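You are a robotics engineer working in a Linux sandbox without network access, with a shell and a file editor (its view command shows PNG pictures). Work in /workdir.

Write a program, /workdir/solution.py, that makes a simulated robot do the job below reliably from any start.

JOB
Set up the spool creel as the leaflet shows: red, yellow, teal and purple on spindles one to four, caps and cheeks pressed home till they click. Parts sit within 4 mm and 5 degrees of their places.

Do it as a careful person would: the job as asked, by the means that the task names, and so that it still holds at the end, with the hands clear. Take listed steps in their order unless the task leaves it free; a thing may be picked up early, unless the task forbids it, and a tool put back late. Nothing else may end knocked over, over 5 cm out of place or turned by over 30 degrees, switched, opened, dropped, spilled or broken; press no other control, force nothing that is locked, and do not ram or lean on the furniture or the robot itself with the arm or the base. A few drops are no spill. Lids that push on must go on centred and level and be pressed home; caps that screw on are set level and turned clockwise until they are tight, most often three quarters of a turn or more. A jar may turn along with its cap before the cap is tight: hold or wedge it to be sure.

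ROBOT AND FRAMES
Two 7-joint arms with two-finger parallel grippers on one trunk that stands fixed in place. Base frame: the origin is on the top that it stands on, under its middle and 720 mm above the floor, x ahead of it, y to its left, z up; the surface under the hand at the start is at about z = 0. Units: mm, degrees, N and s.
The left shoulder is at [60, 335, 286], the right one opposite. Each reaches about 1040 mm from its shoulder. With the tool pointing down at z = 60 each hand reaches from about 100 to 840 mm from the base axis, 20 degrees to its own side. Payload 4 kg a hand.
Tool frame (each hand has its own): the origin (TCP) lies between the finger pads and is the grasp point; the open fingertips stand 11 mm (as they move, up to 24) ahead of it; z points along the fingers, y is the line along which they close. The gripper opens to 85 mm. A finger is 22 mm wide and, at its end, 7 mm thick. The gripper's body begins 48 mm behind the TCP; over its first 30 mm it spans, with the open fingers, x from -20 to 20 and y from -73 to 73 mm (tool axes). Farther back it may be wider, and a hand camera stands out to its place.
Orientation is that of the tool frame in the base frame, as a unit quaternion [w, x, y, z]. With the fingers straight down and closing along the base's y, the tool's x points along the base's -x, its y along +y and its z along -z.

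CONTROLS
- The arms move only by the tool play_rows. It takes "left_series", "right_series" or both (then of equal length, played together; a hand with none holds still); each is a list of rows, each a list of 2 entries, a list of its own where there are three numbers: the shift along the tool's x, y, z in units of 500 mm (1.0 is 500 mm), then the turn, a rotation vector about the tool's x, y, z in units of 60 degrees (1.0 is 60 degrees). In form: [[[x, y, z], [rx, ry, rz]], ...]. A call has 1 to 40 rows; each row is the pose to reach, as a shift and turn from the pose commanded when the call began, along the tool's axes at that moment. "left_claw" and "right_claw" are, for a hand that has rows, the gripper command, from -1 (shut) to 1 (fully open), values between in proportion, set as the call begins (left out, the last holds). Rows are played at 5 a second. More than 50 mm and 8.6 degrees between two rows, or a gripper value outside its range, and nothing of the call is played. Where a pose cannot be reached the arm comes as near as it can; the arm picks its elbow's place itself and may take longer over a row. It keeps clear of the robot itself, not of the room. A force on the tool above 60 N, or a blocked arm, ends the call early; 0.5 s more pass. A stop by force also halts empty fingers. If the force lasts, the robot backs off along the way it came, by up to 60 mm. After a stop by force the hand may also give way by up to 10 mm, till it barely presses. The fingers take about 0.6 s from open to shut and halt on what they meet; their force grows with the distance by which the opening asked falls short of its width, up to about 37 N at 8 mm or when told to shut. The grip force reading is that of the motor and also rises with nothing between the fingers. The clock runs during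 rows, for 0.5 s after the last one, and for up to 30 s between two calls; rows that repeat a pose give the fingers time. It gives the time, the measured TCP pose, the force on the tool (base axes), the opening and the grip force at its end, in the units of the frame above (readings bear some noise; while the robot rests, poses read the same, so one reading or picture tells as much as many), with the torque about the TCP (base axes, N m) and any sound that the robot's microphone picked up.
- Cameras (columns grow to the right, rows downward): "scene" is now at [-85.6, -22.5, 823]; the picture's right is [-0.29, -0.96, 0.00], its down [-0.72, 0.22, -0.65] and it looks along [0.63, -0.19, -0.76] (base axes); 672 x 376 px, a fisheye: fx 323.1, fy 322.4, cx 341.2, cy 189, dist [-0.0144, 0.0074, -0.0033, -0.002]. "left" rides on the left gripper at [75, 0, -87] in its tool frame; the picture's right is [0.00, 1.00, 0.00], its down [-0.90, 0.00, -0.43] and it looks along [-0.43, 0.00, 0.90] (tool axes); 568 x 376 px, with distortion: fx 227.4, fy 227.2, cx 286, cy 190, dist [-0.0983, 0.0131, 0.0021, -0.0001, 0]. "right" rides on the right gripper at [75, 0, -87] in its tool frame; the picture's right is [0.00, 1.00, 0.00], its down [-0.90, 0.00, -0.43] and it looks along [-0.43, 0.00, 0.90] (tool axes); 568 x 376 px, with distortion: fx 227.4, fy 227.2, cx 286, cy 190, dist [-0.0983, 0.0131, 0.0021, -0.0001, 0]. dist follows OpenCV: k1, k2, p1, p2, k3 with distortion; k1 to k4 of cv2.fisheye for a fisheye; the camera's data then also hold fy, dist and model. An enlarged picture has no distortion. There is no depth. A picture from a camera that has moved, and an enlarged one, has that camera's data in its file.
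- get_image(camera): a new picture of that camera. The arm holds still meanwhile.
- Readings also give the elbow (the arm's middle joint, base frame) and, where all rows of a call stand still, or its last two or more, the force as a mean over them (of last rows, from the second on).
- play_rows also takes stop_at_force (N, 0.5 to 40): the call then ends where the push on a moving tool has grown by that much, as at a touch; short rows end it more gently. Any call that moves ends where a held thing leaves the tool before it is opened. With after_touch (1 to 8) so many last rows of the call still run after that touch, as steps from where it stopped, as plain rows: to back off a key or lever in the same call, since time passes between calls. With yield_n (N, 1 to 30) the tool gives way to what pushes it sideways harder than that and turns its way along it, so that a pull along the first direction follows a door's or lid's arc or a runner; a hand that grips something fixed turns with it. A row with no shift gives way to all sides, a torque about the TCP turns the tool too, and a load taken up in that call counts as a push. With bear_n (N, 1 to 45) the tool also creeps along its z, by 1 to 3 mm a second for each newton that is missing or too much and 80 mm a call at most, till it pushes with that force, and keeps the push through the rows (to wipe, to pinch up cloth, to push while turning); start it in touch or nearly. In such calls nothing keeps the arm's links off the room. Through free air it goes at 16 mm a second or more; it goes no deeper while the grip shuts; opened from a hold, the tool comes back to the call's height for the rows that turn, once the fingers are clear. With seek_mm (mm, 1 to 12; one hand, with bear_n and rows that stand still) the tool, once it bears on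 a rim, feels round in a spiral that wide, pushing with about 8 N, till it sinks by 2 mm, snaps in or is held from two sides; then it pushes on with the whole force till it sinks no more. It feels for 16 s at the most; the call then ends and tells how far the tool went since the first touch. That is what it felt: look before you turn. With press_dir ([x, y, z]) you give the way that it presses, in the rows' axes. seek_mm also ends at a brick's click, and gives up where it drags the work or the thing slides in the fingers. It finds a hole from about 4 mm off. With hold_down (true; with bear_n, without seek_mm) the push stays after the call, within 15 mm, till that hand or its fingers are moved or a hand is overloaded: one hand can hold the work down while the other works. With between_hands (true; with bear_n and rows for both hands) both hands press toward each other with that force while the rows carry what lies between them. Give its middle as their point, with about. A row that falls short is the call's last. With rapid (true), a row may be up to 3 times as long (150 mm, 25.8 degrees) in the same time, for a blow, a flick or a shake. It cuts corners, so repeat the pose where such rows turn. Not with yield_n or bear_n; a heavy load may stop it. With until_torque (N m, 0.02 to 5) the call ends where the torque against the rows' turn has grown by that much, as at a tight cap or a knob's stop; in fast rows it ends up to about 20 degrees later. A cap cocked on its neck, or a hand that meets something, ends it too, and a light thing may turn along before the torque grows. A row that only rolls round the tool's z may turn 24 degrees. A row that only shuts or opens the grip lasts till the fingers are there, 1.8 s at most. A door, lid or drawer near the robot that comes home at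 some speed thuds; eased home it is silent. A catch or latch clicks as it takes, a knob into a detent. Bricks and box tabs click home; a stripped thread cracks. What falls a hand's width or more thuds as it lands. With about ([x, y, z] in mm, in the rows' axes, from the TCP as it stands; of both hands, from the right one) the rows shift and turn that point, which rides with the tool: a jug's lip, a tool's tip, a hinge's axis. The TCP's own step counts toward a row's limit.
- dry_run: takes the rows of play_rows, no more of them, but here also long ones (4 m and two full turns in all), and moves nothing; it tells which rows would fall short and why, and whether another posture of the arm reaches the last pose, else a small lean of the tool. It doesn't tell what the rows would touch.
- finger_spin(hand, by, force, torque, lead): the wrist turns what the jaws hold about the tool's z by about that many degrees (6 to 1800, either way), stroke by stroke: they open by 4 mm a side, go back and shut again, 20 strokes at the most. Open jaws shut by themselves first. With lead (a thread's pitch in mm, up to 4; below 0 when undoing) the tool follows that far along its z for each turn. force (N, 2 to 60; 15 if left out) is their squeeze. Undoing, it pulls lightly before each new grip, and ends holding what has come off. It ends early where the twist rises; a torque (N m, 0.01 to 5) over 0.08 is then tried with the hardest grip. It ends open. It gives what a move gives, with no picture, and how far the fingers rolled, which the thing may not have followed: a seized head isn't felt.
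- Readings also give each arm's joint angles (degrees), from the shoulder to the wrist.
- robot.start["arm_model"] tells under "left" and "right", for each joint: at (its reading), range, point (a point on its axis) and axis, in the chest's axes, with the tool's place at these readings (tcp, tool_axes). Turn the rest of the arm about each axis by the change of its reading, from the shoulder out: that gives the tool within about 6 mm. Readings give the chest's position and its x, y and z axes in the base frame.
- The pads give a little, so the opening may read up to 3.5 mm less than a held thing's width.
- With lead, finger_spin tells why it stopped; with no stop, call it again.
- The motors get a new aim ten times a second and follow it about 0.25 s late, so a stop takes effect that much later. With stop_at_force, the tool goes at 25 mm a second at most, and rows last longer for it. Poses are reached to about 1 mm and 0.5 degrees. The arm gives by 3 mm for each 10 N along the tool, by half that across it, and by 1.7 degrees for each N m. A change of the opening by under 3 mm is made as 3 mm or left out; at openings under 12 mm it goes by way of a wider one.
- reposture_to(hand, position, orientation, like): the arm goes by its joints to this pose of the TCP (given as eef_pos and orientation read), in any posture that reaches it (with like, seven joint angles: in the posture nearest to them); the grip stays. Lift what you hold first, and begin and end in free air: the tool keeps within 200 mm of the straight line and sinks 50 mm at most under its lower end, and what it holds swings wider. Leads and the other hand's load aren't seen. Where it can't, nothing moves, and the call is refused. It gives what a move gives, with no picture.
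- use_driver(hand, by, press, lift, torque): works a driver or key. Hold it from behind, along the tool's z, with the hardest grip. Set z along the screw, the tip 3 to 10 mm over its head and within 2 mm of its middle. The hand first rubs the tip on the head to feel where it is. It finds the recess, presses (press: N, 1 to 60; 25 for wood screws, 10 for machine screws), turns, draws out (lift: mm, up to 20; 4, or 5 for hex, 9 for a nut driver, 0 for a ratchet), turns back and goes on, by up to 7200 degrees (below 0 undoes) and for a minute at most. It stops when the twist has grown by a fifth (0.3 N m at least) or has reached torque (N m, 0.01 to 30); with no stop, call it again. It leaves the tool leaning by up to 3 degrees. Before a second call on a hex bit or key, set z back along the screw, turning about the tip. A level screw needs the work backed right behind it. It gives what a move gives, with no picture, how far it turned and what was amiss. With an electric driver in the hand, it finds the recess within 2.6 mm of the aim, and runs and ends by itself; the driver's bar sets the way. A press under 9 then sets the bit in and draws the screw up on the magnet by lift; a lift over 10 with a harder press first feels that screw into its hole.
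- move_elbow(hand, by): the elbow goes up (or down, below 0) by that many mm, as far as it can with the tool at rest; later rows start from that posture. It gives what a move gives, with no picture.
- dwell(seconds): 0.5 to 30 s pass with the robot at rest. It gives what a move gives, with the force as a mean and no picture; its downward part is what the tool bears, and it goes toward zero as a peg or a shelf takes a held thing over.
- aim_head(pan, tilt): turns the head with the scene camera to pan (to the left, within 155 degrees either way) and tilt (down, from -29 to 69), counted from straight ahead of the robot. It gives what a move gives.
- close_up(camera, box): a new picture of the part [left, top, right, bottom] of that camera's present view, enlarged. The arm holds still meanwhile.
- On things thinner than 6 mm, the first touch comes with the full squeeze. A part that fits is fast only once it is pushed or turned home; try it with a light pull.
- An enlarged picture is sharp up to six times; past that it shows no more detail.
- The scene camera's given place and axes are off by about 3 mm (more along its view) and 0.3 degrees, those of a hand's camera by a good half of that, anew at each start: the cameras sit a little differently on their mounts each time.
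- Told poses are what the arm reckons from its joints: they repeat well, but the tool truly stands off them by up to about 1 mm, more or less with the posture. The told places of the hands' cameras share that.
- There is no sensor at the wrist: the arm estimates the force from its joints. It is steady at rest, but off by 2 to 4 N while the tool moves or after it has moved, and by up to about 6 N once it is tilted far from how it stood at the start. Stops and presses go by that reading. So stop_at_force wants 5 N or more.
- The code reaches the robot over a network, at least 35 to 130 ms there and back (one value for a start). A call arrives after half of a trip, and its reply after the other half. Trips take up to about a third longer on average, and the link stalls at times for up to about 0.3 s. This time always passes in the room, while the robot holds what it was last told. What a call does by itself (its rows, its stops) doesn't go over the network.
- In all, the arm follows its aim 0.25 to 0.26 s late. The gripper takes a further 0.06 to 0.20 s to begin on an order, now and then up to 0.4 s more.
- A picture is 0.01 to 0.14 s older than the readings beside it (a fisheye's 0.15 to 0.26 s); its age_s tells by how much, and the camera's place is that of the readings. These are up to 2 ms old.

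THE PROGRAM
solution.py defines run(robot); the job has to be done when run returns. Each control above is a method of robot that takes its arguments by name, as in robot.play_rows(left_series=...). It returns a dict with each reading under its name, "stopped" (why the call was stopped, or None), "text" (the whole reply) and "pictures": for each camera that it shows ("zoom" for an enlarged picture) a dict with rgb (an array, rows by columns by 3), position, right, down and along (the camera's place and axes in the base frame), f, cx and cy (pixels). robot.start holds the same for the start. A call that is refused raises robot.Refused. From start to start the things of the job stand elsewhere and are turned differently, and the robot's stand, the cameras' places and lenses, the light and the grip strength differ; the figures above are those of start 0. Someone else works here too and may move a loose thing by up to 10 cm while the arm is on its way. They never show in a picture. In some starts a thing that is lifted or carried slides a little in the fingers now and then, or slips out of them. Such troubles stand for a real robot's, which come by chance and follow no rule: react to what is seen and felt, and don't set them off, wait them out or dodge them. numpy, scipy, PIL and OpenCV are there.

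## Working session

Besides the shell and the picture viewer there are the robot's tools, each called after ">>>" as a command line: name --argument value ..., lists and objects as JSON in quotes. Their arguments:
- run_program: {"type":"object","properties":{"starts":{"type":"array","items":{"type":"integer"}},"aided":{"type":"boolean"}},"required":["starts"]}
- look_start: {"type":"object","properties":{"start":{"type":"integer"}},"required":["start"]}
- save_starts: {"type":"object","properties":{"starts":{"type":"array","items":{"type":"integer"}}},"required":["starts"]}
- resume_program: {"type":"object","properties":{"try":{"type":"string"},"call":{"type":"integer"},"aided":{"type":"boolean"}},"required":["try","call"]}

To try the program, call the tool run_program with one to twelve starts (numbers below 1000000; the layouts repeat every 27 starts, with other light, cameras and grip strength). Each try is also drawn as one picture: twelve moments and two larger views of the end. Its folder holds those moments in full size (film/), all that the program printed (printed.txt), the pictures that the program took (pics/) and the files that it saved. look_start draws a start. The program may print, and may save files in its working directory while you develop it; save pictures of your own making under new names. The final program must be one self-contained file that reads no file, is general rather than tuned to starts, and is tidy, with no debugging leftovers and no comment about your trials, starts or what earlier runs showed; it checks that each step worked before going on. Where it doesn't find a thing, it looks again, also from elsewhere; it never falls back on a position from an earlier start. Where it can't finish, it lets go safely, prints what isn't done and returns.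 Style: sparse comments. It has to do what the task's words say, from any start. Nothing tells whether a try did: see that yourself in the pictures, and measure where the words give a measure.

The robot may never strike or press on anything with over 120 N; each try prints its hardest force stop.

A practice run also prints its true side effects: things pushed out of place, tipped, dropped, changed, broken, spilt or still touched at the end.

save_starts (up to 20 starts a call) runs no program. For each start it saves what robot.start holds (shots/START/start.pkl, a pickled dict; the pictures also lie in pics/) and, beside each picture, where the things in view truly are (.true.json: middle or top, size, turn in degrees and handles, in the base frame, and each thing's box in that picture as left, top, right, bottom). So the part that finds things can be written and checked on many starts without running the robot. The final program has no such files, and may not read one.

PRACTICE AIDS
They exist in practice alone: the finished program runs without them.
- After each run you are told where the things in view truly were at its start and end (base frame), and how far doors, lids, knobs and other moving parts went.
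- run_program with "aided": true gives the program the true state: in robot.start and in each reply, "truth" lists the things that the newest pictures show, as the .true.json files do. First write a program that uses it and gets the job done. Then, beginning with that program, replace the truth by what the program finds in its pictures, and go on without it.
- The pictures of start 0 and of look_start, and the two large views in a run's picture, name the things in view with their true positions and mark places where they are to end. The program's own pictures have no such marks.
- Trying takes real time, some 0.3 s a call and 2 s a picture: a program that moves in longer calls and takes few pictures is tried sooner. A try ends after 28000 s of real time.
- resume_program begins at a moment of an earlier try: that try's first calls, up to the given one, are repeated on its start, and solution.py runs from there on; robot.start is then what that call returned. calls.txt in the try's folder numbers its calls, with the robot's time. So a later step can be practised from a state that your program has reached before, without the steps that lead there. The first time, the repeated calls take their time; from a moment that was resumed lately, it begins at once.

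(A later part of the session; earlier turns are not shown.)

View /workdir/pics/a.png

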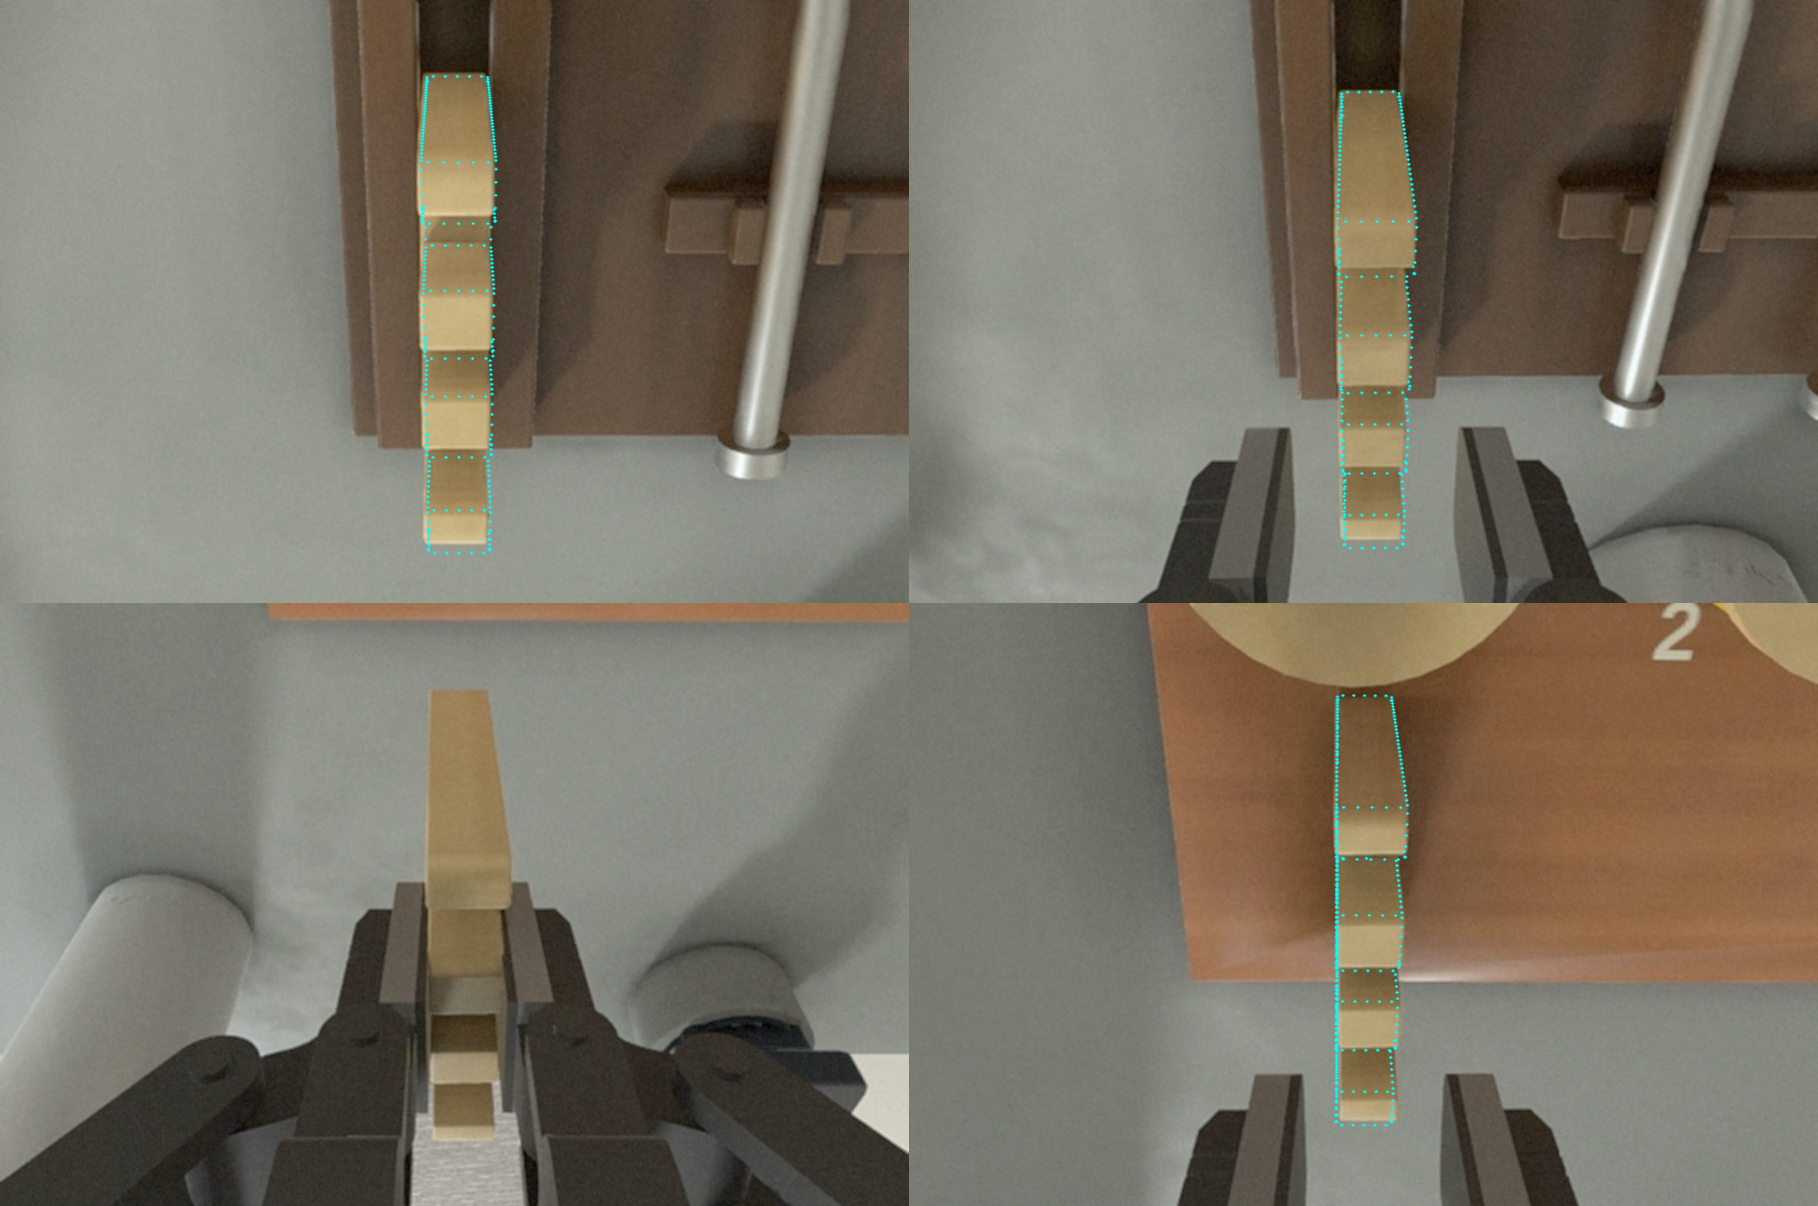

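```bash
cd /workdir; ls; ls src dev runs; wc -l src/*.py; cat dev/build.sh; cat src/a_geom.py src/b_parts.py
```

```text
dev
pics
runs
shots
solution.py
src
start0
dev:
base.py
build.sh
c1.py
f1.py
f2.py
f3.py
f4.py
f5.py
k1.py
kin0.py
lib.py
log.py
meas.py
mg.py
mont.py
p1.py
p2.py
p3.py
s1.py
s2.py
s3.py
s4.py
s5.py
x1.py
x2.py

runs:
002_start1
003_start0
004_start0
005_start0
006_start0
007_start0
008_start0
009_start0
009_start1
009_start11
009_start12
009_start13
009_start14
009_start16
009_start17
009_start18
009_start19
009_start3
009_start7
010_start0
011_start0
011_start11
011_start3

src:
a_geom.py
b_parts.py
c_view.py
c_xfind.py
d_arm.py
e_hand.py
f_bench.py
g_plan.py
h_job.py
  196 src/a_geom.py
   32 src/b_parts.py
  153 src/c_view.py
   68 src/c_xfind.py
  118 src/d_arm.py
  117 src/e_hand.py
  166 src/f_bench.py
  158 src/g_plan.py
  282 src/h_job.py
 1290 total
#!/bin/bash
# build.sh [extra files]: library plus a development script
cd /workdir; cat src/?_*.py "$@" > solution.py
"""Sets up the spool creel: washers, spools, caps, cheeks, reed and tension bars, in the leaflet's order."""
import dataclasses
import functools
import itertools

import cv2
import numpy as np
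from scipy.ndimage import gaussian_filter1d
from scipy.optimize import least_squares
from scipy.spatial.transform import Rotation

UP = np.array([0.0, 0.0, 1.0])


# ---------------------------------------------------------------- poses (4 x 4, mm and degrees)

def shift(x=0.0, y=0.0, z=0.0):
    T = np.eye(4)
    T[:3, 3] = x, y, z
    return T


def turn(x=0.0, y=0.0, z=0.0):
    T = np.eye(4)
    T[:3, :3] = Rotation.from_rotvec([x, y, z], degrees=True).as_matrix()
    return T


def inv(T):
    return np.linalg.inv(T)


def apply(T, points):
    return np.asarray(points, float) @ T[:3, :3].T + T[:3, 3]


def rotvec(T):
    return Rotation.from_matrix(T[:3, :3]).as_rotvec(degrees=True)


def unit(v):
    return v / np.maximum(np.linalg.norm(v, axis=-1, keepdims=True), 1e-9)


def yaw_of(T):
    return np.degrees(np.arctan2(T[1, 0], T[0, 0]))


def lean_of(T):
    return np.degrees(np.arccos(np.clip(T[2, 2], -1, 1)))


def apart(A, B):
    return np.linalg.norm(A[:3, 3] - B[:3, 3])


def numbers(T):
    return np.r_[T[:3, 3], rotvec(T)]


def pose_of(six):
    return shift(*six[:3]) @ turn(*six[3:])


def blend(A, B, t):
    T = A @ turn(*rotvec(inv(A) @ B) * t)
    T[:3, 3] = A[:3, 3] + (B[:3, 3] - A[:3, 3]) * t
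    return T


# ---------------------------------------------------------------- shapes

class Piece:
    """A box, or a cylinder along one axis, between two corners; a cut one is taken out of its solid."""

    def __init__(self, x, y, z, axis=None, cut=False, drawn=True):
        span = np.array([(-s, s) if np.isscalar(s) else s for s in (x, y, z)], float)
        self.middle, self.half = span.mean(1), np.ptp(span, axis=1) / 2
        self.axis, self.cut, self.drawn = axis, cut, drawn

    def distance(self, points):
        p = np.abs(points - self.middle)
        if self.axis is None:
            d = p - self.half
        else:
            a, b, c = self.axis, (self.axis + 1) % 3, (self.axis + 2) % 3
            d = np.stack([p[..., a] - self.half[a], np.hypot(p[..., b], p[..., c]) - self.half[b]], -1)
        return np.linalg.norm(np.maximum(d, 0), axis=-1) + np.minimum(d.max(-1), 0)

    def creases(self, step):
        """Yields points, their tangents and two normals of the faces that meet there."""
        E = np.eye(3)
        if self.axis is None:
            for a, s, t in itertools.product(range(3), (-1, 1), (-1, 1)):
                u, v = E[(a + 1) % 3] * s, E[(a + 2) % 3] * t
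                points = self.middle + (u + v) * self.half + self.along(a, step)
                yield [np.broadcast_to(w, points.shape) for w in (points, E[a], u, v)]
            return
        a, radius = self.axis, self.half[(self.axis + 1) % 3]
        angle = np.linspace(0, 2 * np.pi, max(24, int(2 * np.pi * radius / step)), endpoint=False)[:, None]
        out = np.cos(angle) * E[(a + 1) % 3] + np.sin(angle) * E[(a + 2) % 3]
        for s in (-1, 1):
            points = self.middle + out * radius + E[a] * s * self.half[a]
            yield [np.broadcast_to(w, points.shape) for w in (points, np.cross(E[a], out), out, E[a] * s)]

    def flanks(self, eye, step):
        """Yields the two lines where a cylinder's side turns away from the eye."""
        axis, radius = np.eye(3)[self.axis], self.half[(self.axis + 1) % 3]
        to_eye = (eye - self.middle) * (1 - axis)
        cos = radius / max(np.linalg.norm(to_eye), 1e-6)
        for s in (-1, 1) if cos < 0.7 else ():
            out = unit(to_eye) * cos + np.cross(axis, unit(to_eye)) * s * np.sqrt(1 - cos ** 2)
            points = self.middle + out * radius + self.along(self.axis, step)
            yield [np.broadcast_to(w, points.shape) for w in (points, axis, out)]

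    def along(self, a, step):
        n = max(2, int(2 * self.half[a] / step))
        return np.outer((2 * np.arange(n) + 1) / n - 1, np.eye(3)[a] * self.half[a])


class Solid:
    def __init__(self, *pieces, step=2.0):
        self.pieces, self.step = pieces, step
        self.low = np.min([p.middle - p.half for p in pieces if not p.cut], 0)
        self.high = np.max([p.middle + p.half for p in pieces if not p.cut], 0)
        self.middle, self.radius = (self.low + self.high) / 2, np.linalg.norm(self.high - self.low) / 2
        self.sharp = None

    def distance(self, points):
        d = np.min([p.distance(points) for p in self.pieces if not p.cut], 0)
        return np.max([d] + [0.02 - p.distance(points) for p in self.pieces if p.cut], 0)

    def outline(self, eye):
        """Points, tangents and outward directions of the edges that may show from the eye."""
        if self.sharp is None:
            found = [edge for p in self.pieces if p.drawn for edge in p.creases(self.step)]
            P, T, U, V = (np.concatenate(c) for c in zip(*found))
            sides = np.array([s * U + t * V for s in (-1, 1) for t in (-1, 1)])
            empty = self.distance(P + 0.2 * sides) > 0
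            keep = empty.sum(0) % 2 == 1
            self.sharp = P[keep], T[keep], unit((sides * empty[..., None]).sum(0))[keep]
        lines = [line for p in self.pieces if p.drawn and p.axis is not None and not p.cut
                 for line in p.flanks(eye, self.step)]
        return [np.concatenate(c) for c in zip(self.sharp, *lines)]

    def balls(self):
        """Rows of x, y, z and radius that fill the solid, with the corners of its boxes."""
        rows = []
        for p in self.pieces:
            if p.cut:
                continue
            r = p.half.min()
            n = np.ceil(2 * (p.half - r) / max(1.3 * r, 7)).astype(int) + 1
            grid = np.array(list(itertools.product(*map(np.linspace, r - p.half, p.half - r, n)))) + p.middle
            grid = grid[p.distance(grid) < 0.5 - r]
            rim = np.concatenate([edge[0][::1 if p.axis is None else 2] for edge in p.creases(1e3)])
            if p.axis is None:
                rim = p.middle + p.half * np.array(list(itertools.product((-1, 1), repeat=3)))
            rows += [np.c_[grid, np.full(len(grid), r)], np.c_[rim, np.zeros(len(rim))]]
        return np.concatenate(rows)


class Thing:
    def __init__(self, solid, pose, name=""):
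        self.solid, self.pose, self.name = solid, pose, name

    @property
    def middle(self):
        return apply(self.pose, self.solid.middle)

    def at(self, pose):
        return Thing(self.solid, pose, self.name)

    def boxed(self, margin):
        return Thing(Solid(Piece(*zip(self.solid.low - margin, self.solid.high + margin))), self.pose)

    def corners(self):
        return apply(self.pose, list(itertools.product(*zip(self.solid.low, self.solid.high))))

    def distance(self, points):
        return self.solid.distance((points - self.pose[:3, 3]) @ self.pose[:3, :3])

    def hides(self, points, eye):
        """Which of the points this thing hides from the eye."""
        to_eye, reach = unit(eye - points), np.linalg.norm(eye - points, axis=1)
        near = np.linalg.norm(np.cross(self.middle - points, to_eye), axis=1) < self.solid.radius
        live, gone, hidden = np.flatnonzero(near), np.zeros(len(points)), np.zeros(len(points), bool)
        for _ in range(60):
            if not len(live):
                break
            d = self.distance(points[live] + to_eye[live] * gone[live, None])
            hidden[live[d < 0]] = True
            gone[live] += np.maximum(d, 0.8)
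            live = live[(d >= 0) & (gone[live] < reach[live])]
        return hidden


# ---------------------------------------------------------------- the kit's parts, each in its own frame

DECK, TIP = 24.0, 115.6
SPINDLES = [(x, 47.0) for x in (-105, -35, 35, 105)]
SLOTS = [(x, -40.0) for x in (-100, 100)]
PEGS = [(x, 0.0) for x in (-81, -27, 27, 81)]
CHEEK_PLACES = [(-65.0, 95.0), (45.0, 95.0)]


def about(middle, half):
    return middle - half, middle + half


BASE = Solid(Piece(145, 80, (0, DECK)),
             *[Piece(about(x, 4), about(y, 4), (DECK - 1, TIP - 2.3), axis=2) for x, y in SPINDLES],
             *[Piece(about(x, 2.5), about(y, 2.5), (TIP - 3, TIP), axis=2) for x, y in SPINDLES],
             *[Piece(about(x, 6.27), about(y, 20.3), (10, DECK), cut=True) for x, y in SLOTS], step=3)
WASHER = Solid(Piece(18.95, 18.95, (0, 5), axis=2), Piece(4.6, 4.6, (0, 5), axis=2, cut=True))
SPOOL = Solid(Piece(25.85, 25.85, (0, 5), axis=2), Piece(24.4, 24.4, (1, 69), axis=2), Piece(25.85, 25.85, (65, 70), axis=2),
              Piece(5.1, 5.1, (0, 70), axis=2, cut=True))
CAP = Solid(Piece(10.4, 10.4, (0, 15.8), axis=2), Piece(7.5, 7.5, (15, 17.8), axis=2, drawn=False),
            Piece(4.4, 4.4, (15, 19.8), axis=2), step=1)
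CHEEK = Solid(Piece(36, 5.85, (0, 58.3)), Piece(20, 5.85, (-13, 1), drawn=False), Piece(3.55, 5.85, (12, 58.3), cut=True),
              *[Piece(about(x, 5.53), 5.85, (36.3, 58.3), cut=True) for x in (-21, 21)])
REED = Solid(Piece(107.7, 2.95, (0, 61.4)), *[Piece(about(x, 2.95), 7.15, (0, 61.4)) for x in (-110.55, 110.55)], step=3)
BAR = Solid(Piece(109.6, 4.5, 4.5, axis=0), *[Piece(about(x, 3), 8.4, 8.4, axis=0) for x in (-112.5, 112.5)])
BOARD = Solid(Piece(110, (-35, 85), (0, 8)), *[Piece(about(x, 3), 3, (7, 28), axis=2, drawn=False) for x, _ in PEGS], step=3)
RACK = Solid(Piece(115, 120, (0, 6)), Piece(110, (79, 111), (5, 20), drawn=False),
             *[Piece(about(x, 6), (-110, 50), (5, 28), drawn=False) for x in (-60, 60)], step=3)
LEAFLET = Solid(*[Piece(212, 99 - 0.36 * z, (z, z + 38), drawn=False) for z in range(0, 266, 38)])
```

```bash
cd /workdir; cat src/c_view.py src/c_xfind.py
```

```text
# ---------------------------------------------------------------- pictures

COLOURS = {
    "pale": ((0.03, -0.03, 0.55), (0.13, 0.13, 0.4)),
    "black": ((0.04, 0.0, -1.2), (0.14, 0.14, 0.5)),
    "orange": ((0.49, -0.44, -0.3), (0.12, 0.16, 0.45)),
    "wood": ((0.19, -0.37, 0.1), (0.11, 0.14, 0.55)),
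    "brown": ((0.32, -0.26, -1.1), (0.14, 0.17, 0.5)),
    "green": ((-0.47, -0.56, -0.7), (0.2, 0.22, 0.6)),
    "red": ((1.6, 0.2, -1.1), (0.45, 0.35, 0.8)),
    "yellow": ((0.3, -1.7, -0.8), (0.2, 0.45, 0.8)),
    "teal": ((-1.35, 0.0, -1.1), (0.5, 0.2, 0.8)),
    "purple": ((0.8, 0.82, -1.0), (0.3, 0.3, 0.8)),
}


def grid(x, y, step):
    return np.stack(np.meshgrid(np.arange(x[0], x[1] + step / 2, step), np.arange(y[0], y[1] + step / 2, step), 0.0,
                                indexing="ij"), -1)[:, :, 0]


class View:
    """An enlarged, undistorted picture and the camera that took it."""

    def __init__(self, picture, correction=np.eye(4), screens=()):
        self.rgb = np.ascontiguousarray(picture["rgb"])
        self.axes = np.array([picture[k] for k in ("right", "down", "along")], float) @ correction[:3, :3].T
        self.eye = apply(correction, picture["position"])
        self.f, self.centre = picture["f"], np.array([picture["cx"], picture["cy"]]) - 0.5
        self.size = np.array(self.rgb.shape[1::-1])
        self.screens = screens

    def project(self, points):
        p = (np.asarray(points, float) - self.eye) @ self.axes.T
        return p[..., :2] / np.maximum(p[..., 2:], 1e-3) * self.f + self.centre

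    def on_level(self, pixels, z):
        rays = (np.asarray(pixels, float) - self.centre) / self.f @ self.axes[:2] + self.axes[2]
        return self.eye + rays * (z - self.eye[2]) / np.minimum(rays[..., 2:], -1e-3)

    def inside(self, pixels, margin=0):
        return np.all((pixels >= margin) & (pixels <= self.size - 1 - margin), axis=-1)

    def sees(self, points, others=(), margin=0):
        seen = self.inside(self.project(points), margin)
        for thing in [*others, *self.screens]:
            seen[seen] = ~thing.hides(points[seen], self.eye)
        return seen

    def sample(self, pixels, image=None):
        pixels = pixels.astype(np.float32)
        return cv2.remap(self.rgb if image is None else image, pixels[..., 0], pixels[..., 1], cv2.INTER_LINEAR,
                         borderMode=cv2.BORDER_REPLICATE)

    def tone(self):
        """Log red to green, blue to green and brightness, against the table's grey."""
        rgb = np.log(cv2.GaussianBlur(self.rgb.astype(np.float32), (0, 0), 0.6) + 3)
        tone = np.dstack([rgb[..., 0] - rgb[..., 1], rgb[..., 2] - rgb[..., 1], rgb.mean(2)])
        points = grid((0, 650), (-420, 480), 12.0)
        pixels = self.project(points)
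        table = self.sample(pixels, tone)[self.inside(pixels)]
        if len(table) < 150:
            table = tone[::4, ::4].reshape(-1, 3)
        off = np.linalg.norm(table[:, :2] - [0.02, -0.06], axis=1)
        table = table[off <= max(0.17, np.percentile(off, 10))]
        return tone - np.median(table[table[:, 2] > np.percentile(table[:, 2], 75) - 0.7], 0)

    def likeness(self, colour, points):
        """From 0 to 1, how much the picture shows that colour at each point of a grid."""
        mean, stray = COLOURS[colour]
        pixels = self.project(points)
        return np.exp(-0.5 * (((self.sample(pixels, self.tone) - mean) / stray) ** 2).sum(-1)) * self.inside(pixels)


class Trace:
    """The edge strength across a thing's outline in one view, and how the outline moves with its pose."""

    def __init__(self, view, thing, others, spread):
        T = thing.pose
        P, tangents, outward = thing.solid.outline(apply(inv(T), view.eye))
        seen = view.sees(apply(T, P + 0.35 * outward), [thing, *others], 3)
        P, tangents = P[seen], tangents[seen]
        pixels = view.project(apply(T, P))
        along = view.project(apply(T, P + 0.1 * tangents)) - pixels
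        self.scale = view.f / np.linalg.norm(apply(T, P) - view.eye, axis=1)
        long = np.linalg.norm(along, axis=1) > 0.02 * self.scale
        P, self.pixels, along, self.scale = P[long], pixels[long], unit(along[long]), self.scale[long]
        self.normals = along[:, ::-1] * [1, -1]
        nudges = [shift(*d) for d in np.eye(3) * 0.1] + [turn(*d) for d in np.eye(3) * 0.1]
        self.slope = np.stack([((view.project(apply(T @ N, P)) - self.pixels) * self.normals).sum(1) * 10
                               for N in nudges], 1)
        self.reach = int(np.clip(2 * np.linalg.norm(self.slope * spread, axis=1).max(initial=0), 6, 150)) + 3
        self.strength = np.zeros((0, 2 * self.reach + 1))
        if len(P):
            line = self.pixels[:, None] + np.arange(-self.reach, self.reach + 1)[:, None] * self.normals[:, None]
            tone = 16 * np.sqrt(view.rgb.astype(np.float32) + 6)
            profile = np.mean([view.sample(line + along[:, None] * k, tone) for k in range(-2, 3)], 0)
            self.strength = np.linalg.norm(gaussian_filter1d(profile, 1.0, axis=1, order=1), axis=2)

    def score(self, steps, slack):
        """How well each of the pose steps lays the outline on edges."""
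        edge = self.strength ** 2 / (self.strength ** 2 + 25)
        edge = gaussian_filter1d(edge, max(0.7, slack * np.median(self.scale)), axis=1)
        at = np.clip(np.rint(steps @ self.slope.T).astype(int) + self.reach, 0, 2 * self.reach)
        return edge[np.arange(len(edge)), at].sum(1) * np.sqrt(max(1.0, slack * np.median(self.scale)))

    def nearest_edges(self, step, slack):
        """For each outline point: where its edge is found (pixels), and a weight."""
        s, n = self.strength, np.arange(len(self.strength))
        off = np.arange(1 - self.reach, self.reach) - (self.slope @ step)[:, None]
        peak = (s[:, 1:-1] >= s[:, :-2]) & (s[:, 1:-1] > s[:, 2:])
        width = np.maximum(0.8, slack * self.scale)[:, None]
        merit = peak * s[:, 1:-1] ** 2 / (s[:, 1:-1] ** 2 + 16) * np.exp(-0.5 * (off / width) ** 2)
        k = merit.argmax(1)
        a, b, c = s[n, k], s[n, k + 1], s[n, k + 2]
        return k + 1 - self.reach + np.clip((c - a) / np.maximum(4 * b - 2 * a - 2 * c, 1e-6), -1, 1), merit[n, k]


def fit(views, thing, spread, others=()):
    """Lays the thing's outline on the pictures' edges. spread tells how unsure its pose is, along and about its
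    own axes. Returns the fitted pose and the share of its outline that was found."""
    spread = np.array(spread, float)
    random = np.random.default_rng(0)
    total, share = np.zeros(6), 0.0
    for width in (1.0, 0.3, 0.05):
        here = thing.at(thing.pose @ pose_of(total))
        traces = [t for t in (Trace(v, here, others, spread * width) for v in views) if len(t.pixels) > 5]
        if not traces:
            return thing.pose, 0.0
        step = np.zeros(6)
        if width > 0.1:
            steps, size = np.zeros((1, 6)), spread * width
            for _ in range(5):
                slack = 0.35 * np.linalg.norm(size[:3]) / np.sqrt(3)
                tries = steps[random.integers(len(steps), size=2000)] + random.normal(size=(2000, 6)) * size
                tries = np.vstack([steps, tries])
                score = sum(t.score(tries, slack) for t in traces)
                score *= np.exp(-0.01 * (((tries + total) / spread) ** 2).sum(1))
                steps, size = tries[np.argsort(-score)[:30]], size * 0.5
            step = steps[0]
        for slack in (0.6, 0.6, 0.4, 0.4, 0.3, 0.3):
            A, b, found = np.diag(spread ** -2), -total / spread ** 2, []
            for t in traces:
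                offset, weight = t.nearest_edges(step, slack)
                found.append(weight)
                weight = weight / (0.6 ** 2 + (0.3 * t.scale) ** 2)
                A, b = A + t.slope.T @ (t.slope * weight[:, None]), b + t.slope.T @ (offset * weight)
            step, share = np.linalg.solve(A, b), np.mean(np.concatenate(found) > 0.15)
        total = numbers(pose_of(total) @ pose_of(step))
    return thing.pose @ pose_of(total), share


# ---------------------------------------------------------------- finding things by their colours

def patch(x, y):
    return Solid(Piece(x, y, 1))


def ring(inner, outer):
    return Solid(Piece(outer, outer, 1, axis=2), *[Piece(inner, inner, 2, axis=2, cut=True)] * (inner > 0))


def border(x, y, inner, outer):
    def grown(by, **cut):
        return Piece(*[np.array((-s, s) if np.isscalar(s) else s) + (-by, by) for s in (x, y)], 1, **cut)
    return Solid(grown(outer), grown(inner, cut=True))


class Pattern:
    """Marks (colour, height, weight, area) that together tell a thing from above."""

    def __init__(self, *marks, step=2.0, yaws=(0,), least=0.4, spacing=20.0):
        self.marks, self.step, self.yaws, self.least, self.spacing = marks, step, yaws, least, spacing
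        self.reach = step * np.ceil(max(np.linalg.norm(m[3].middle) + m[3].radius for m in marks) / step)

    def search(self, views, x, y, z=0.0):
        """Scores and poses within these spans of x and y, the best first."""
        around = grid((-self.reach, self.reach), (-self.reach, self.reach), self.step)
        points = grid(np.add(x, (-self.reach, self.reach)), np.add(y, (-self.reach, self.reach)), self.step)
        maps = {(colour, height): np.max([v.likeness(colour, points + UP * (z + height)) for v in views], 0).astype(np.float32)
                for colour, height in {mark[:2] for mark in self.marks}}
        scores = 0
        for colour, height, weight, area in self.marks:
            masks = [(area.distance(apply(turn(z=-yaw), around)) < 0).astype(np.float32) for yaw in self.yaws]
            scores += weight * np.array([cv2.matchTemplate(maps[colour, height], m / m.sum(), cv2.TM_CCORR) for m in masks])
        best, found = scores.max(0), []
        centres = points[len(around) // 2:, len(around) // 2:][:best.shape[0], :best.shape[1]]
        while best.max() > self.least and len(found) < 20:
            at = np.unravel_index(best.argmax(), best.shape)
            found.append((best[at], shift(*centres[at] + UP * z) @ turn(z=self.yaws[scores[:, at[0], at[1]].argmax()])))
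            best[np.linalg.norm(centres - centres[at], axis=-1) < self.spacing] = -np.inf
        return found


ALL_ROUND = range(0, 360, 4)
PATTERNS = {
    "base": Pattern(("orange", DECK, 1, patch(143, 78)), ("orange", DECK, -0.7, border(145, 80, 4, 24)),
                    ("orange", DECK, -0.25, Solid(*[Piece(about(x, 6), about(y, 18), 1) for x, y in SLOTS])),
                    step=4.0, yaws=ALL_ROUND, least=0.3, spacing=400),
    "rack": Pattern(("brown", 8, 1, patch(112, 117)), ("brown", 8, -0.5, border(115, 120, 4, 24)),
                    ("wood", 35, 0.5, Solid(*[Piece(about(x, 34), about(y, 6), 1) for x, y in CHEEK_PLACES])),
                    step=4.0, yaws=ALL_ROUND, least=0.4, spacing=400),
    "board": Pattern(("wood", 8, 0.8, patch(108, (25, 83))), ("wood", 8, -0.5, border(110, (-35, 85), 4, 20)),
                     ("green", 21, 0.8, Solid(*[Piece(about(x, 17), 17, 1, axis=2) for x, _ in PEGS])),
                     step=4.0, yaws=ALL_ROUND, least=0.8, spacing=400),
    "leaflet": Pattern(("pale", 10, 1, patch(205, (-96, -86))), ("pale", 0, -1, patch(205, (-118, -102))),
                       *[("pale", z, weight, Solid(*[Piece(about(s * x, 7), about(z * 0.36 - 96, 12), 1) for s in (-1, 1)]))
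                         for z in (30, 70) for x, weight in ((202, 0.3), (222, -0.3))],
                       step=4.0, yaws=range(-130, -49, 2), least=0.15, spacing=900),
    "far wall": Pattern(("pale", 0, 1, patch((10, 34), 140)), ("pale", 0, -1, patch((-24, 0), 140)),
                        step=4.0, least=-1, spacing=900),
    "side wall": Pattern(("pale", 0, 1, patch(160, (-34, -10))), ("pale", 0, -1, patch(160, (0, 24))),
                         step=4.0, least=-1, spacing=900),
    "washer": Pattern(("green", 5, 1, ring(7, 17)), ("green", 5, -1, ring(24, 29)), least=0.35, spacing=30),
    "spool": Pattern(("wood", 70, 1, ring(8, 23)), ("wood", 70, -0.7, ring(0, 3.5)), ("wood", 70, -0.5, ring(30, 38)),
                     least=0.25, spacing=40),
    "cap": Pattern(("black", 10, 1, ring(0, 8)), ("black", 10, -1, ring(19, 25)), least=0.33, spacing=19),
}
```

```bash
cd /workdir; cat src/d_arm.py src/e_hand.py
```

```text
# ---------------------------------------------------------------- the robot's own shape

LENS = np.array([75.0, 0.0, -87.0])
LENS_AXES = np.array([[0, 1, 0], [-0.902, 0, -0.432], [-0.432, 0, 0.902]])
POST = Solid(Piece(47, 47, (0, 335), axis=2))
MAST_FOOT = Solid(Piece(50, 50, (0, 75), axis=2), Piece((-65, 75), 27, (70, 110)))


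def fingertip(gap):
    """How far the fingertips stand ahead of the TCP at this opening."""
    return np.sqrt(57 ** 2 - (gap / 2 - 6) ** 2) - 33


@functools.lru_cache(None)
def fingers(gap):
    h, t = gap / 2, fingertip(gap)
    pieces = [Piece(20, 63 + 0.14 * gap, (-97, -49), drawn=False)]
    for s in (-1, 1):
        def side(a, b):
            return sorted((s * a, s * b))
        pieces += [Piece(11, side(h, h + 6.5), (t - 37.5, t)),
                   Piece(11, side(h + 1, h + 13), (t - 43, t - 6.5), drawn=False),
                   Piece(15, side(h - 1, h + 30), (t - 57, t - 43), drawn=False),
                   Piece(19, side(max(h - 12, 0), min(h + 46, 75)), (t - 76, t - 56), drawn=False)]
    return Solid(*pieces, step=1.5)


@functools.lru_cache(None)
def hand_balls(gap):
    rest = Solid(Piece(38, 38, (-172, -96), axis=2), Piece((-56, -34), 16, (-125, -80)),
                 Piece((63, 98), 13, (-117, -81)), Piece((35, 70), 9, (-128, -102)),
                 Piece((30, 80), 46, (-178, -128)), Piece(46, 46, (-355, -165), axis=2))
    return np.concatenate([fingers(gap).balls, rest.balls])


def place_balls(poses, balls):
    """Balls given in a frame, at each of that frame's poses."""
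    centres = balls[:, :3] @ np.swapaxes(poses[..., :3, :3], -1, -2) + poses[..., None, :3, 3]
    return np.concatenate([centres, np.broadcast_to(balls[:, 3:], (*centres.shape[:-1], 1))], -1)


def clearance(balls, things, far):
    """The least gap, up to far, between each set of balls and each thing."""
    x, y, z, r = np.ascontiguousarray(balls.reshape(-1, 4).T)
    lows, highs = [c - r - far for c in (x, y, z)], [c + r + far for c in (x, y, z)]
    span = np.min(lows, 1), np.max(highs, 1)
    gaps = np.full((len(balls), len(things)), float(far))
    for k, thing in enumerate(things):
        low, high = thing.corners().min(0), thing.corners().max(0)
        if np.all(span[0] < high) and np.all(span[1] > low):
            near = np.flatnonzero(np.all([(lows[a] < high[a]) & (highs[a] > low[a]) for a in range(3)], 0))
            d = thing.distance(np.c_[x[near], y[near], z[near]]) - r[near]
            np.minimum.at(gaps[:, k], near // (len(r) // len(balls)), d)
    return gaps


def rod(a, b, radius):
    length = np.linalg.norm(b - a)
    T = shift(*a)
    T[:3, :3] = Rotation.align_vectors([b - a], [UP])[0].as_matrix()
    return Thing(Solid(Piece(radius, radius, (-radius, length + radius), axis=2)), T)


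class Arm:
    """Kinematics of one arm, elbow up; its third joint is the free choice."""

    def __init__(self, start, side):
        model = start["arm_model"][side]
        chest = shift(*start["chest position"])
        chest[:3, :3] = np.array(start["chest axes"], float).T
        self.axes, self.points = unit(np.array(model["axis"]) @ chest[:3, :3].T), apply(chest, model["point"])
        self.at, self.limits = np.array(model["at"]), np.array(model["range"], float)
        self.tool = shift(*model["tcp"])
        self.tool[:3, :3] = np.array(model["tool_axes"]).T
        self.tool = chest @ self.tool
        tool, points, axes = (a[0] for a in self.forward(np.zeros((1, 7))))
        self.signs, self.upright = np.sign(axes.sum(1)), tool[:3, :3]
        self.shoulder = np.r_[points[0, :2], points[1, 2]]
        self.lengths = np.diff([*points[1::2, 2], tool[2, 3]])

    def forward(self, joints):
        T = np.tile(np.eye(4), (len(joints), 1, 1))
        points, axes = [], []
        for point, axis, angle in zip(self.points, self.axes, np.radians(joints - self.at).T):
            points.append(T[:, :3, :3] @ point + T[:, :3, 3])
            axes.append(T[:, :3, :3] @ axis)
            T[:, :3, :3] = T[:, :3, :3] @ Rotation.from_rotvec(np.outer(angle, axis)).as_matrix()
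            T[:, :3, 3] = points[-1] - T[:, :3, :3] @ point
        return T @ self.tool, np.stack(points, 1), np.stack(axes, 1)

    def inverse(self, poses, third):
        """Joint angles for each pose, and how far they stay from their limits (negative: out of reach)."""
        upper, fore, hand = self.lengths
        w = poses[:, :3, 3] - hand * poses[:, :3, 2] - self.shoulder
        cos = ((w ** 2).sum(1) - upper ** 2 - fore ** 2) / (2 * upper * fore)
        q4 = np.arccos(np.clip(cos, -1, 1))
        q3 = np.radians(third) * self.signs[2] + np.zeros(len(w))
        a, b, c = fore * np.sin(q4) * np.cos(q3), fore * np.sin(q4) * np.sin(q3), upper + fore * np.cos(q4)
        out = np.sqrt(np.maximum(w[:, 0] ** 2 + w[:, 1] ** 2 - b ** 2, 0))
        q1 = np.arctan2(w[:, 1], w[:, 0]) - np.arctan2(b, out)
        q2 = np.arctan2(out, w[:, 2]) - np.arctan2(a, c)
        elbow = Rotation.from_euler("ZYZ", np.c_[q1, q2, q3]) * Rotation.from_rotvec(np.outer(q4, [0, 1, 0]))
        M = elbow.as_matrix().transpose(0, 2, 1) @ poses[:, :3, :3] @ self.upright.T
        wrist = np.arctan2(M[:, 1, 2], M[:, 0, 2]), np.arccos(np.clip(M[:, 2, 2], -1, 1)), np.arctan2(M[:, 2, 1], -M[:, 2, 0])
        joints = np.degrees(np.stack([q1, q2, q3, q4, *wrist], 1)) * self.signs
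        room = np.minimum(joints - self.limits[:, 0], self.limits[:, 1] - joints)
        room[:, 3] = np.minimum(room[:, 3] * 1.5, joints[:, 3] - 14)
        room[:, 5] = np.minimum(room[:, 5], joints[:, 5] - 8)
        return joints, np.where(out > 60, room.min(1), -1)

    def link_balls(self, joints):
        points = self.forward(joints)[1]
        t = np.linspace(0, 1, 8)[:, None]
        centres = np.concatenate([points[:, 1, None] * (1 - t[2:]) + points[:, 3, None] * t[2:],
                                  points[:, 3, None] * (1 - t[1:]) + points[:, 5, None] * t[1:]], 1)
        return np.concatenate([centres, np.full((*centres.shape[:2], 1), 58.0)], 2)


class Hiccup(Exception):
    """A step did not work out; it may be tried again."""


def pointing_down(yaw, tilt=0.0):
    """The tool's orientation. Its camera looks toward yaw; a positive tilt brings the camera over the TCP."""
    return turn(z=yaw) @ turn(y=180 + tilt)


class Hand:
    """One hand's moves and pictures, and what it holds."""

    def __init__(self, robot, side, reading):
        self.robot, self.side, self.reading = robot, side, reading
        self.arm = Arm(robot.start, side)
        self.correction, self.calibrated = np.eye(4), False
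        self.held = None

    def call(self, control, **arguments):
        try:
            reply = getattr(self.robot, control)(**arguments)
        except self.robot.Refused as refusal:
            raise Hiccup(f"{control} was refused: {refusal}") from None
        self.reading.update(reply)
        return reply

    @property
    def pose(self):
        T = shift(*self.reading[self.side + "_eef_pos"])
        T[:3, :3] = Rotation.from_quat(np.roll(self.reading[self.side + "_orientation"], -1)).as_matrix()
        return T

    @property
    def joints(self):
        return np.array(self.reading[self.side + "_joint angles"], float)

    @property
    def gap(self):
        return self.reading[self.side + "_finger_gap"]

    @property
    def force(self):
        return np.array(self.reading[self.side + "_ft_force"], float)

    @property
    def load(self):
        """What it holds, where that is now."""
        return self.held.at(self.pose @ self.held.pose)

    def balls(self):
        """The hand and its load, in the tool's frame."""
        load = [place_balls(self.held.pose, self.held.solid.balls)] if self.held else []
        return np.concatenate([hand_balls(round(self.gap)), *load])

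    def links(self, joints=None):
        T, points, _ = (a[0] for a in self.arm.forward((self.joints if joints is None else joints)[None]))
        return [rod(points[1], points[3], 52), rod(points[3], points[5], 48), rod(points[5], apply(T, -150 * UP), 48),
                Thing(Solid(Piece((-56, 98), 46, (-178, -80)), Piece(20, 75, (-97, 24))), T)]

    def series(self, goals, step, rest):
        start = here = self.pose
        poses = []
        for goal in goals:
            n = int(max(apart(here, goal) / step, np.linalg.norm(rotvec(inv(here) @ goal)) / 6)) + 1
            poses += [blend(here, goal, (i + 1) / n) for i in range(n)]
            here = goal
        steps = [inv(start) @ T for T in poses + poses[-1:] * rest]
        return {self.side + "_series": [[(S[:3, 3] / 500).tolist(), (rotvec(S) / 60).tolist()] for S in steps[:40]]}

    def move(self, *goals, step=20.0, rest=1, **options):
        """Straight lines through the goals."""
        return self.call("play_rows", **self.series(goals, step, rest), **options)

    def settle(self, goal, within=0.6):
        """To the goal, and then by what it still falls short."""
        for _ in range(3):
            self.move(goal, step=15.0, rest=2)
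            if apart(self.pose @ shift(z=40), goal @ shift(z=40)) < within:
                break

    def open(self, opening, rest=4):
        return self.call("play_rows", **{self.side + "_series": [[[0, 0, 0], [0, 0, 0]]] * rest,
                                         self.side + "_claw": float(np.clip(opening / 42.5 - 1, -1, 1))})

    def swing(self, start, goal):
        """By the joints from one posture to another, in hops that stay near a straight line."""
        poses = self.arm.forward(np.linspace(start, goal, 9))[0]
        path = poses[:, :3, 3]
        if (np.linalg.norm(path - np.linspace(path[0], path[-1], 9), axis=1).max() > 90
                or path[:, 2].min() < path[[0, -1], 2].min() - 30 or np.abs(goal - start).max() > 130):
            self.swing(start, (start + goal) / 2)
            return self.swing((start + goal) / 2, goal)
        orientation = np.roll(Rotation.from_matrix(poses[-1, :3, :3]).as_quat(), 1)
        reply = self.call("reposture_to", hand=self.side, position=path[-1].tolist(), orientation=orientation.tolist(),
                          like=goal.tolist())
        if reply["stopped"]:
            raise Hiccup(reply["stopped"])

    def look(self, points=None, margin=0.0):
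        """A picture of its camera, enlarged to hold these points."""
        eye, T = self.robot.start["pictures"][self.side], self.pose
        size = np.array(eye["rgb"].shape[1::-1], float)
        low, high = np.zeros(2), size
        if points is not None:
            p = (apply(inv(T), points) - LENS) @ LENS_AXES.T
            p[:, 2] = np.maximum(p[:, 2], 0.55 * np.linalg.norm(p[:, :2], axis=1))
            K = np.array([[eye["f"], 0, eye["cx"]], [0, eye["fy"], eye["cy"]], [0, 0, 1]])
            pixels = cv2.projectPoints(p, np.zeros(3), np.zeros(3), K, np.array(eye["dist"], float))[0][:, 0]
            pad = margin * eye["f"] / p[:, 2:]
            low, high = np.clip((pixels - pad).min(0), 0, size), np.clip((pixels + pad).max(0), 0, size)
            half = size / 2 * np.clip(((high - low) / size).max(), 1 / 6, 1)
            middle = np.clip((low + high) / 2, half, size - half)
            low, high = middle - half, middle + half
        reply = self.call("close_up", camera=self.side, box=[int(round(v)) for v in (*low, *high)])
        return View(reply["pictures"]["zoom"], T @ self.correction @ inv(T), [Thing(fingers(round(self.gap)), T)])
```

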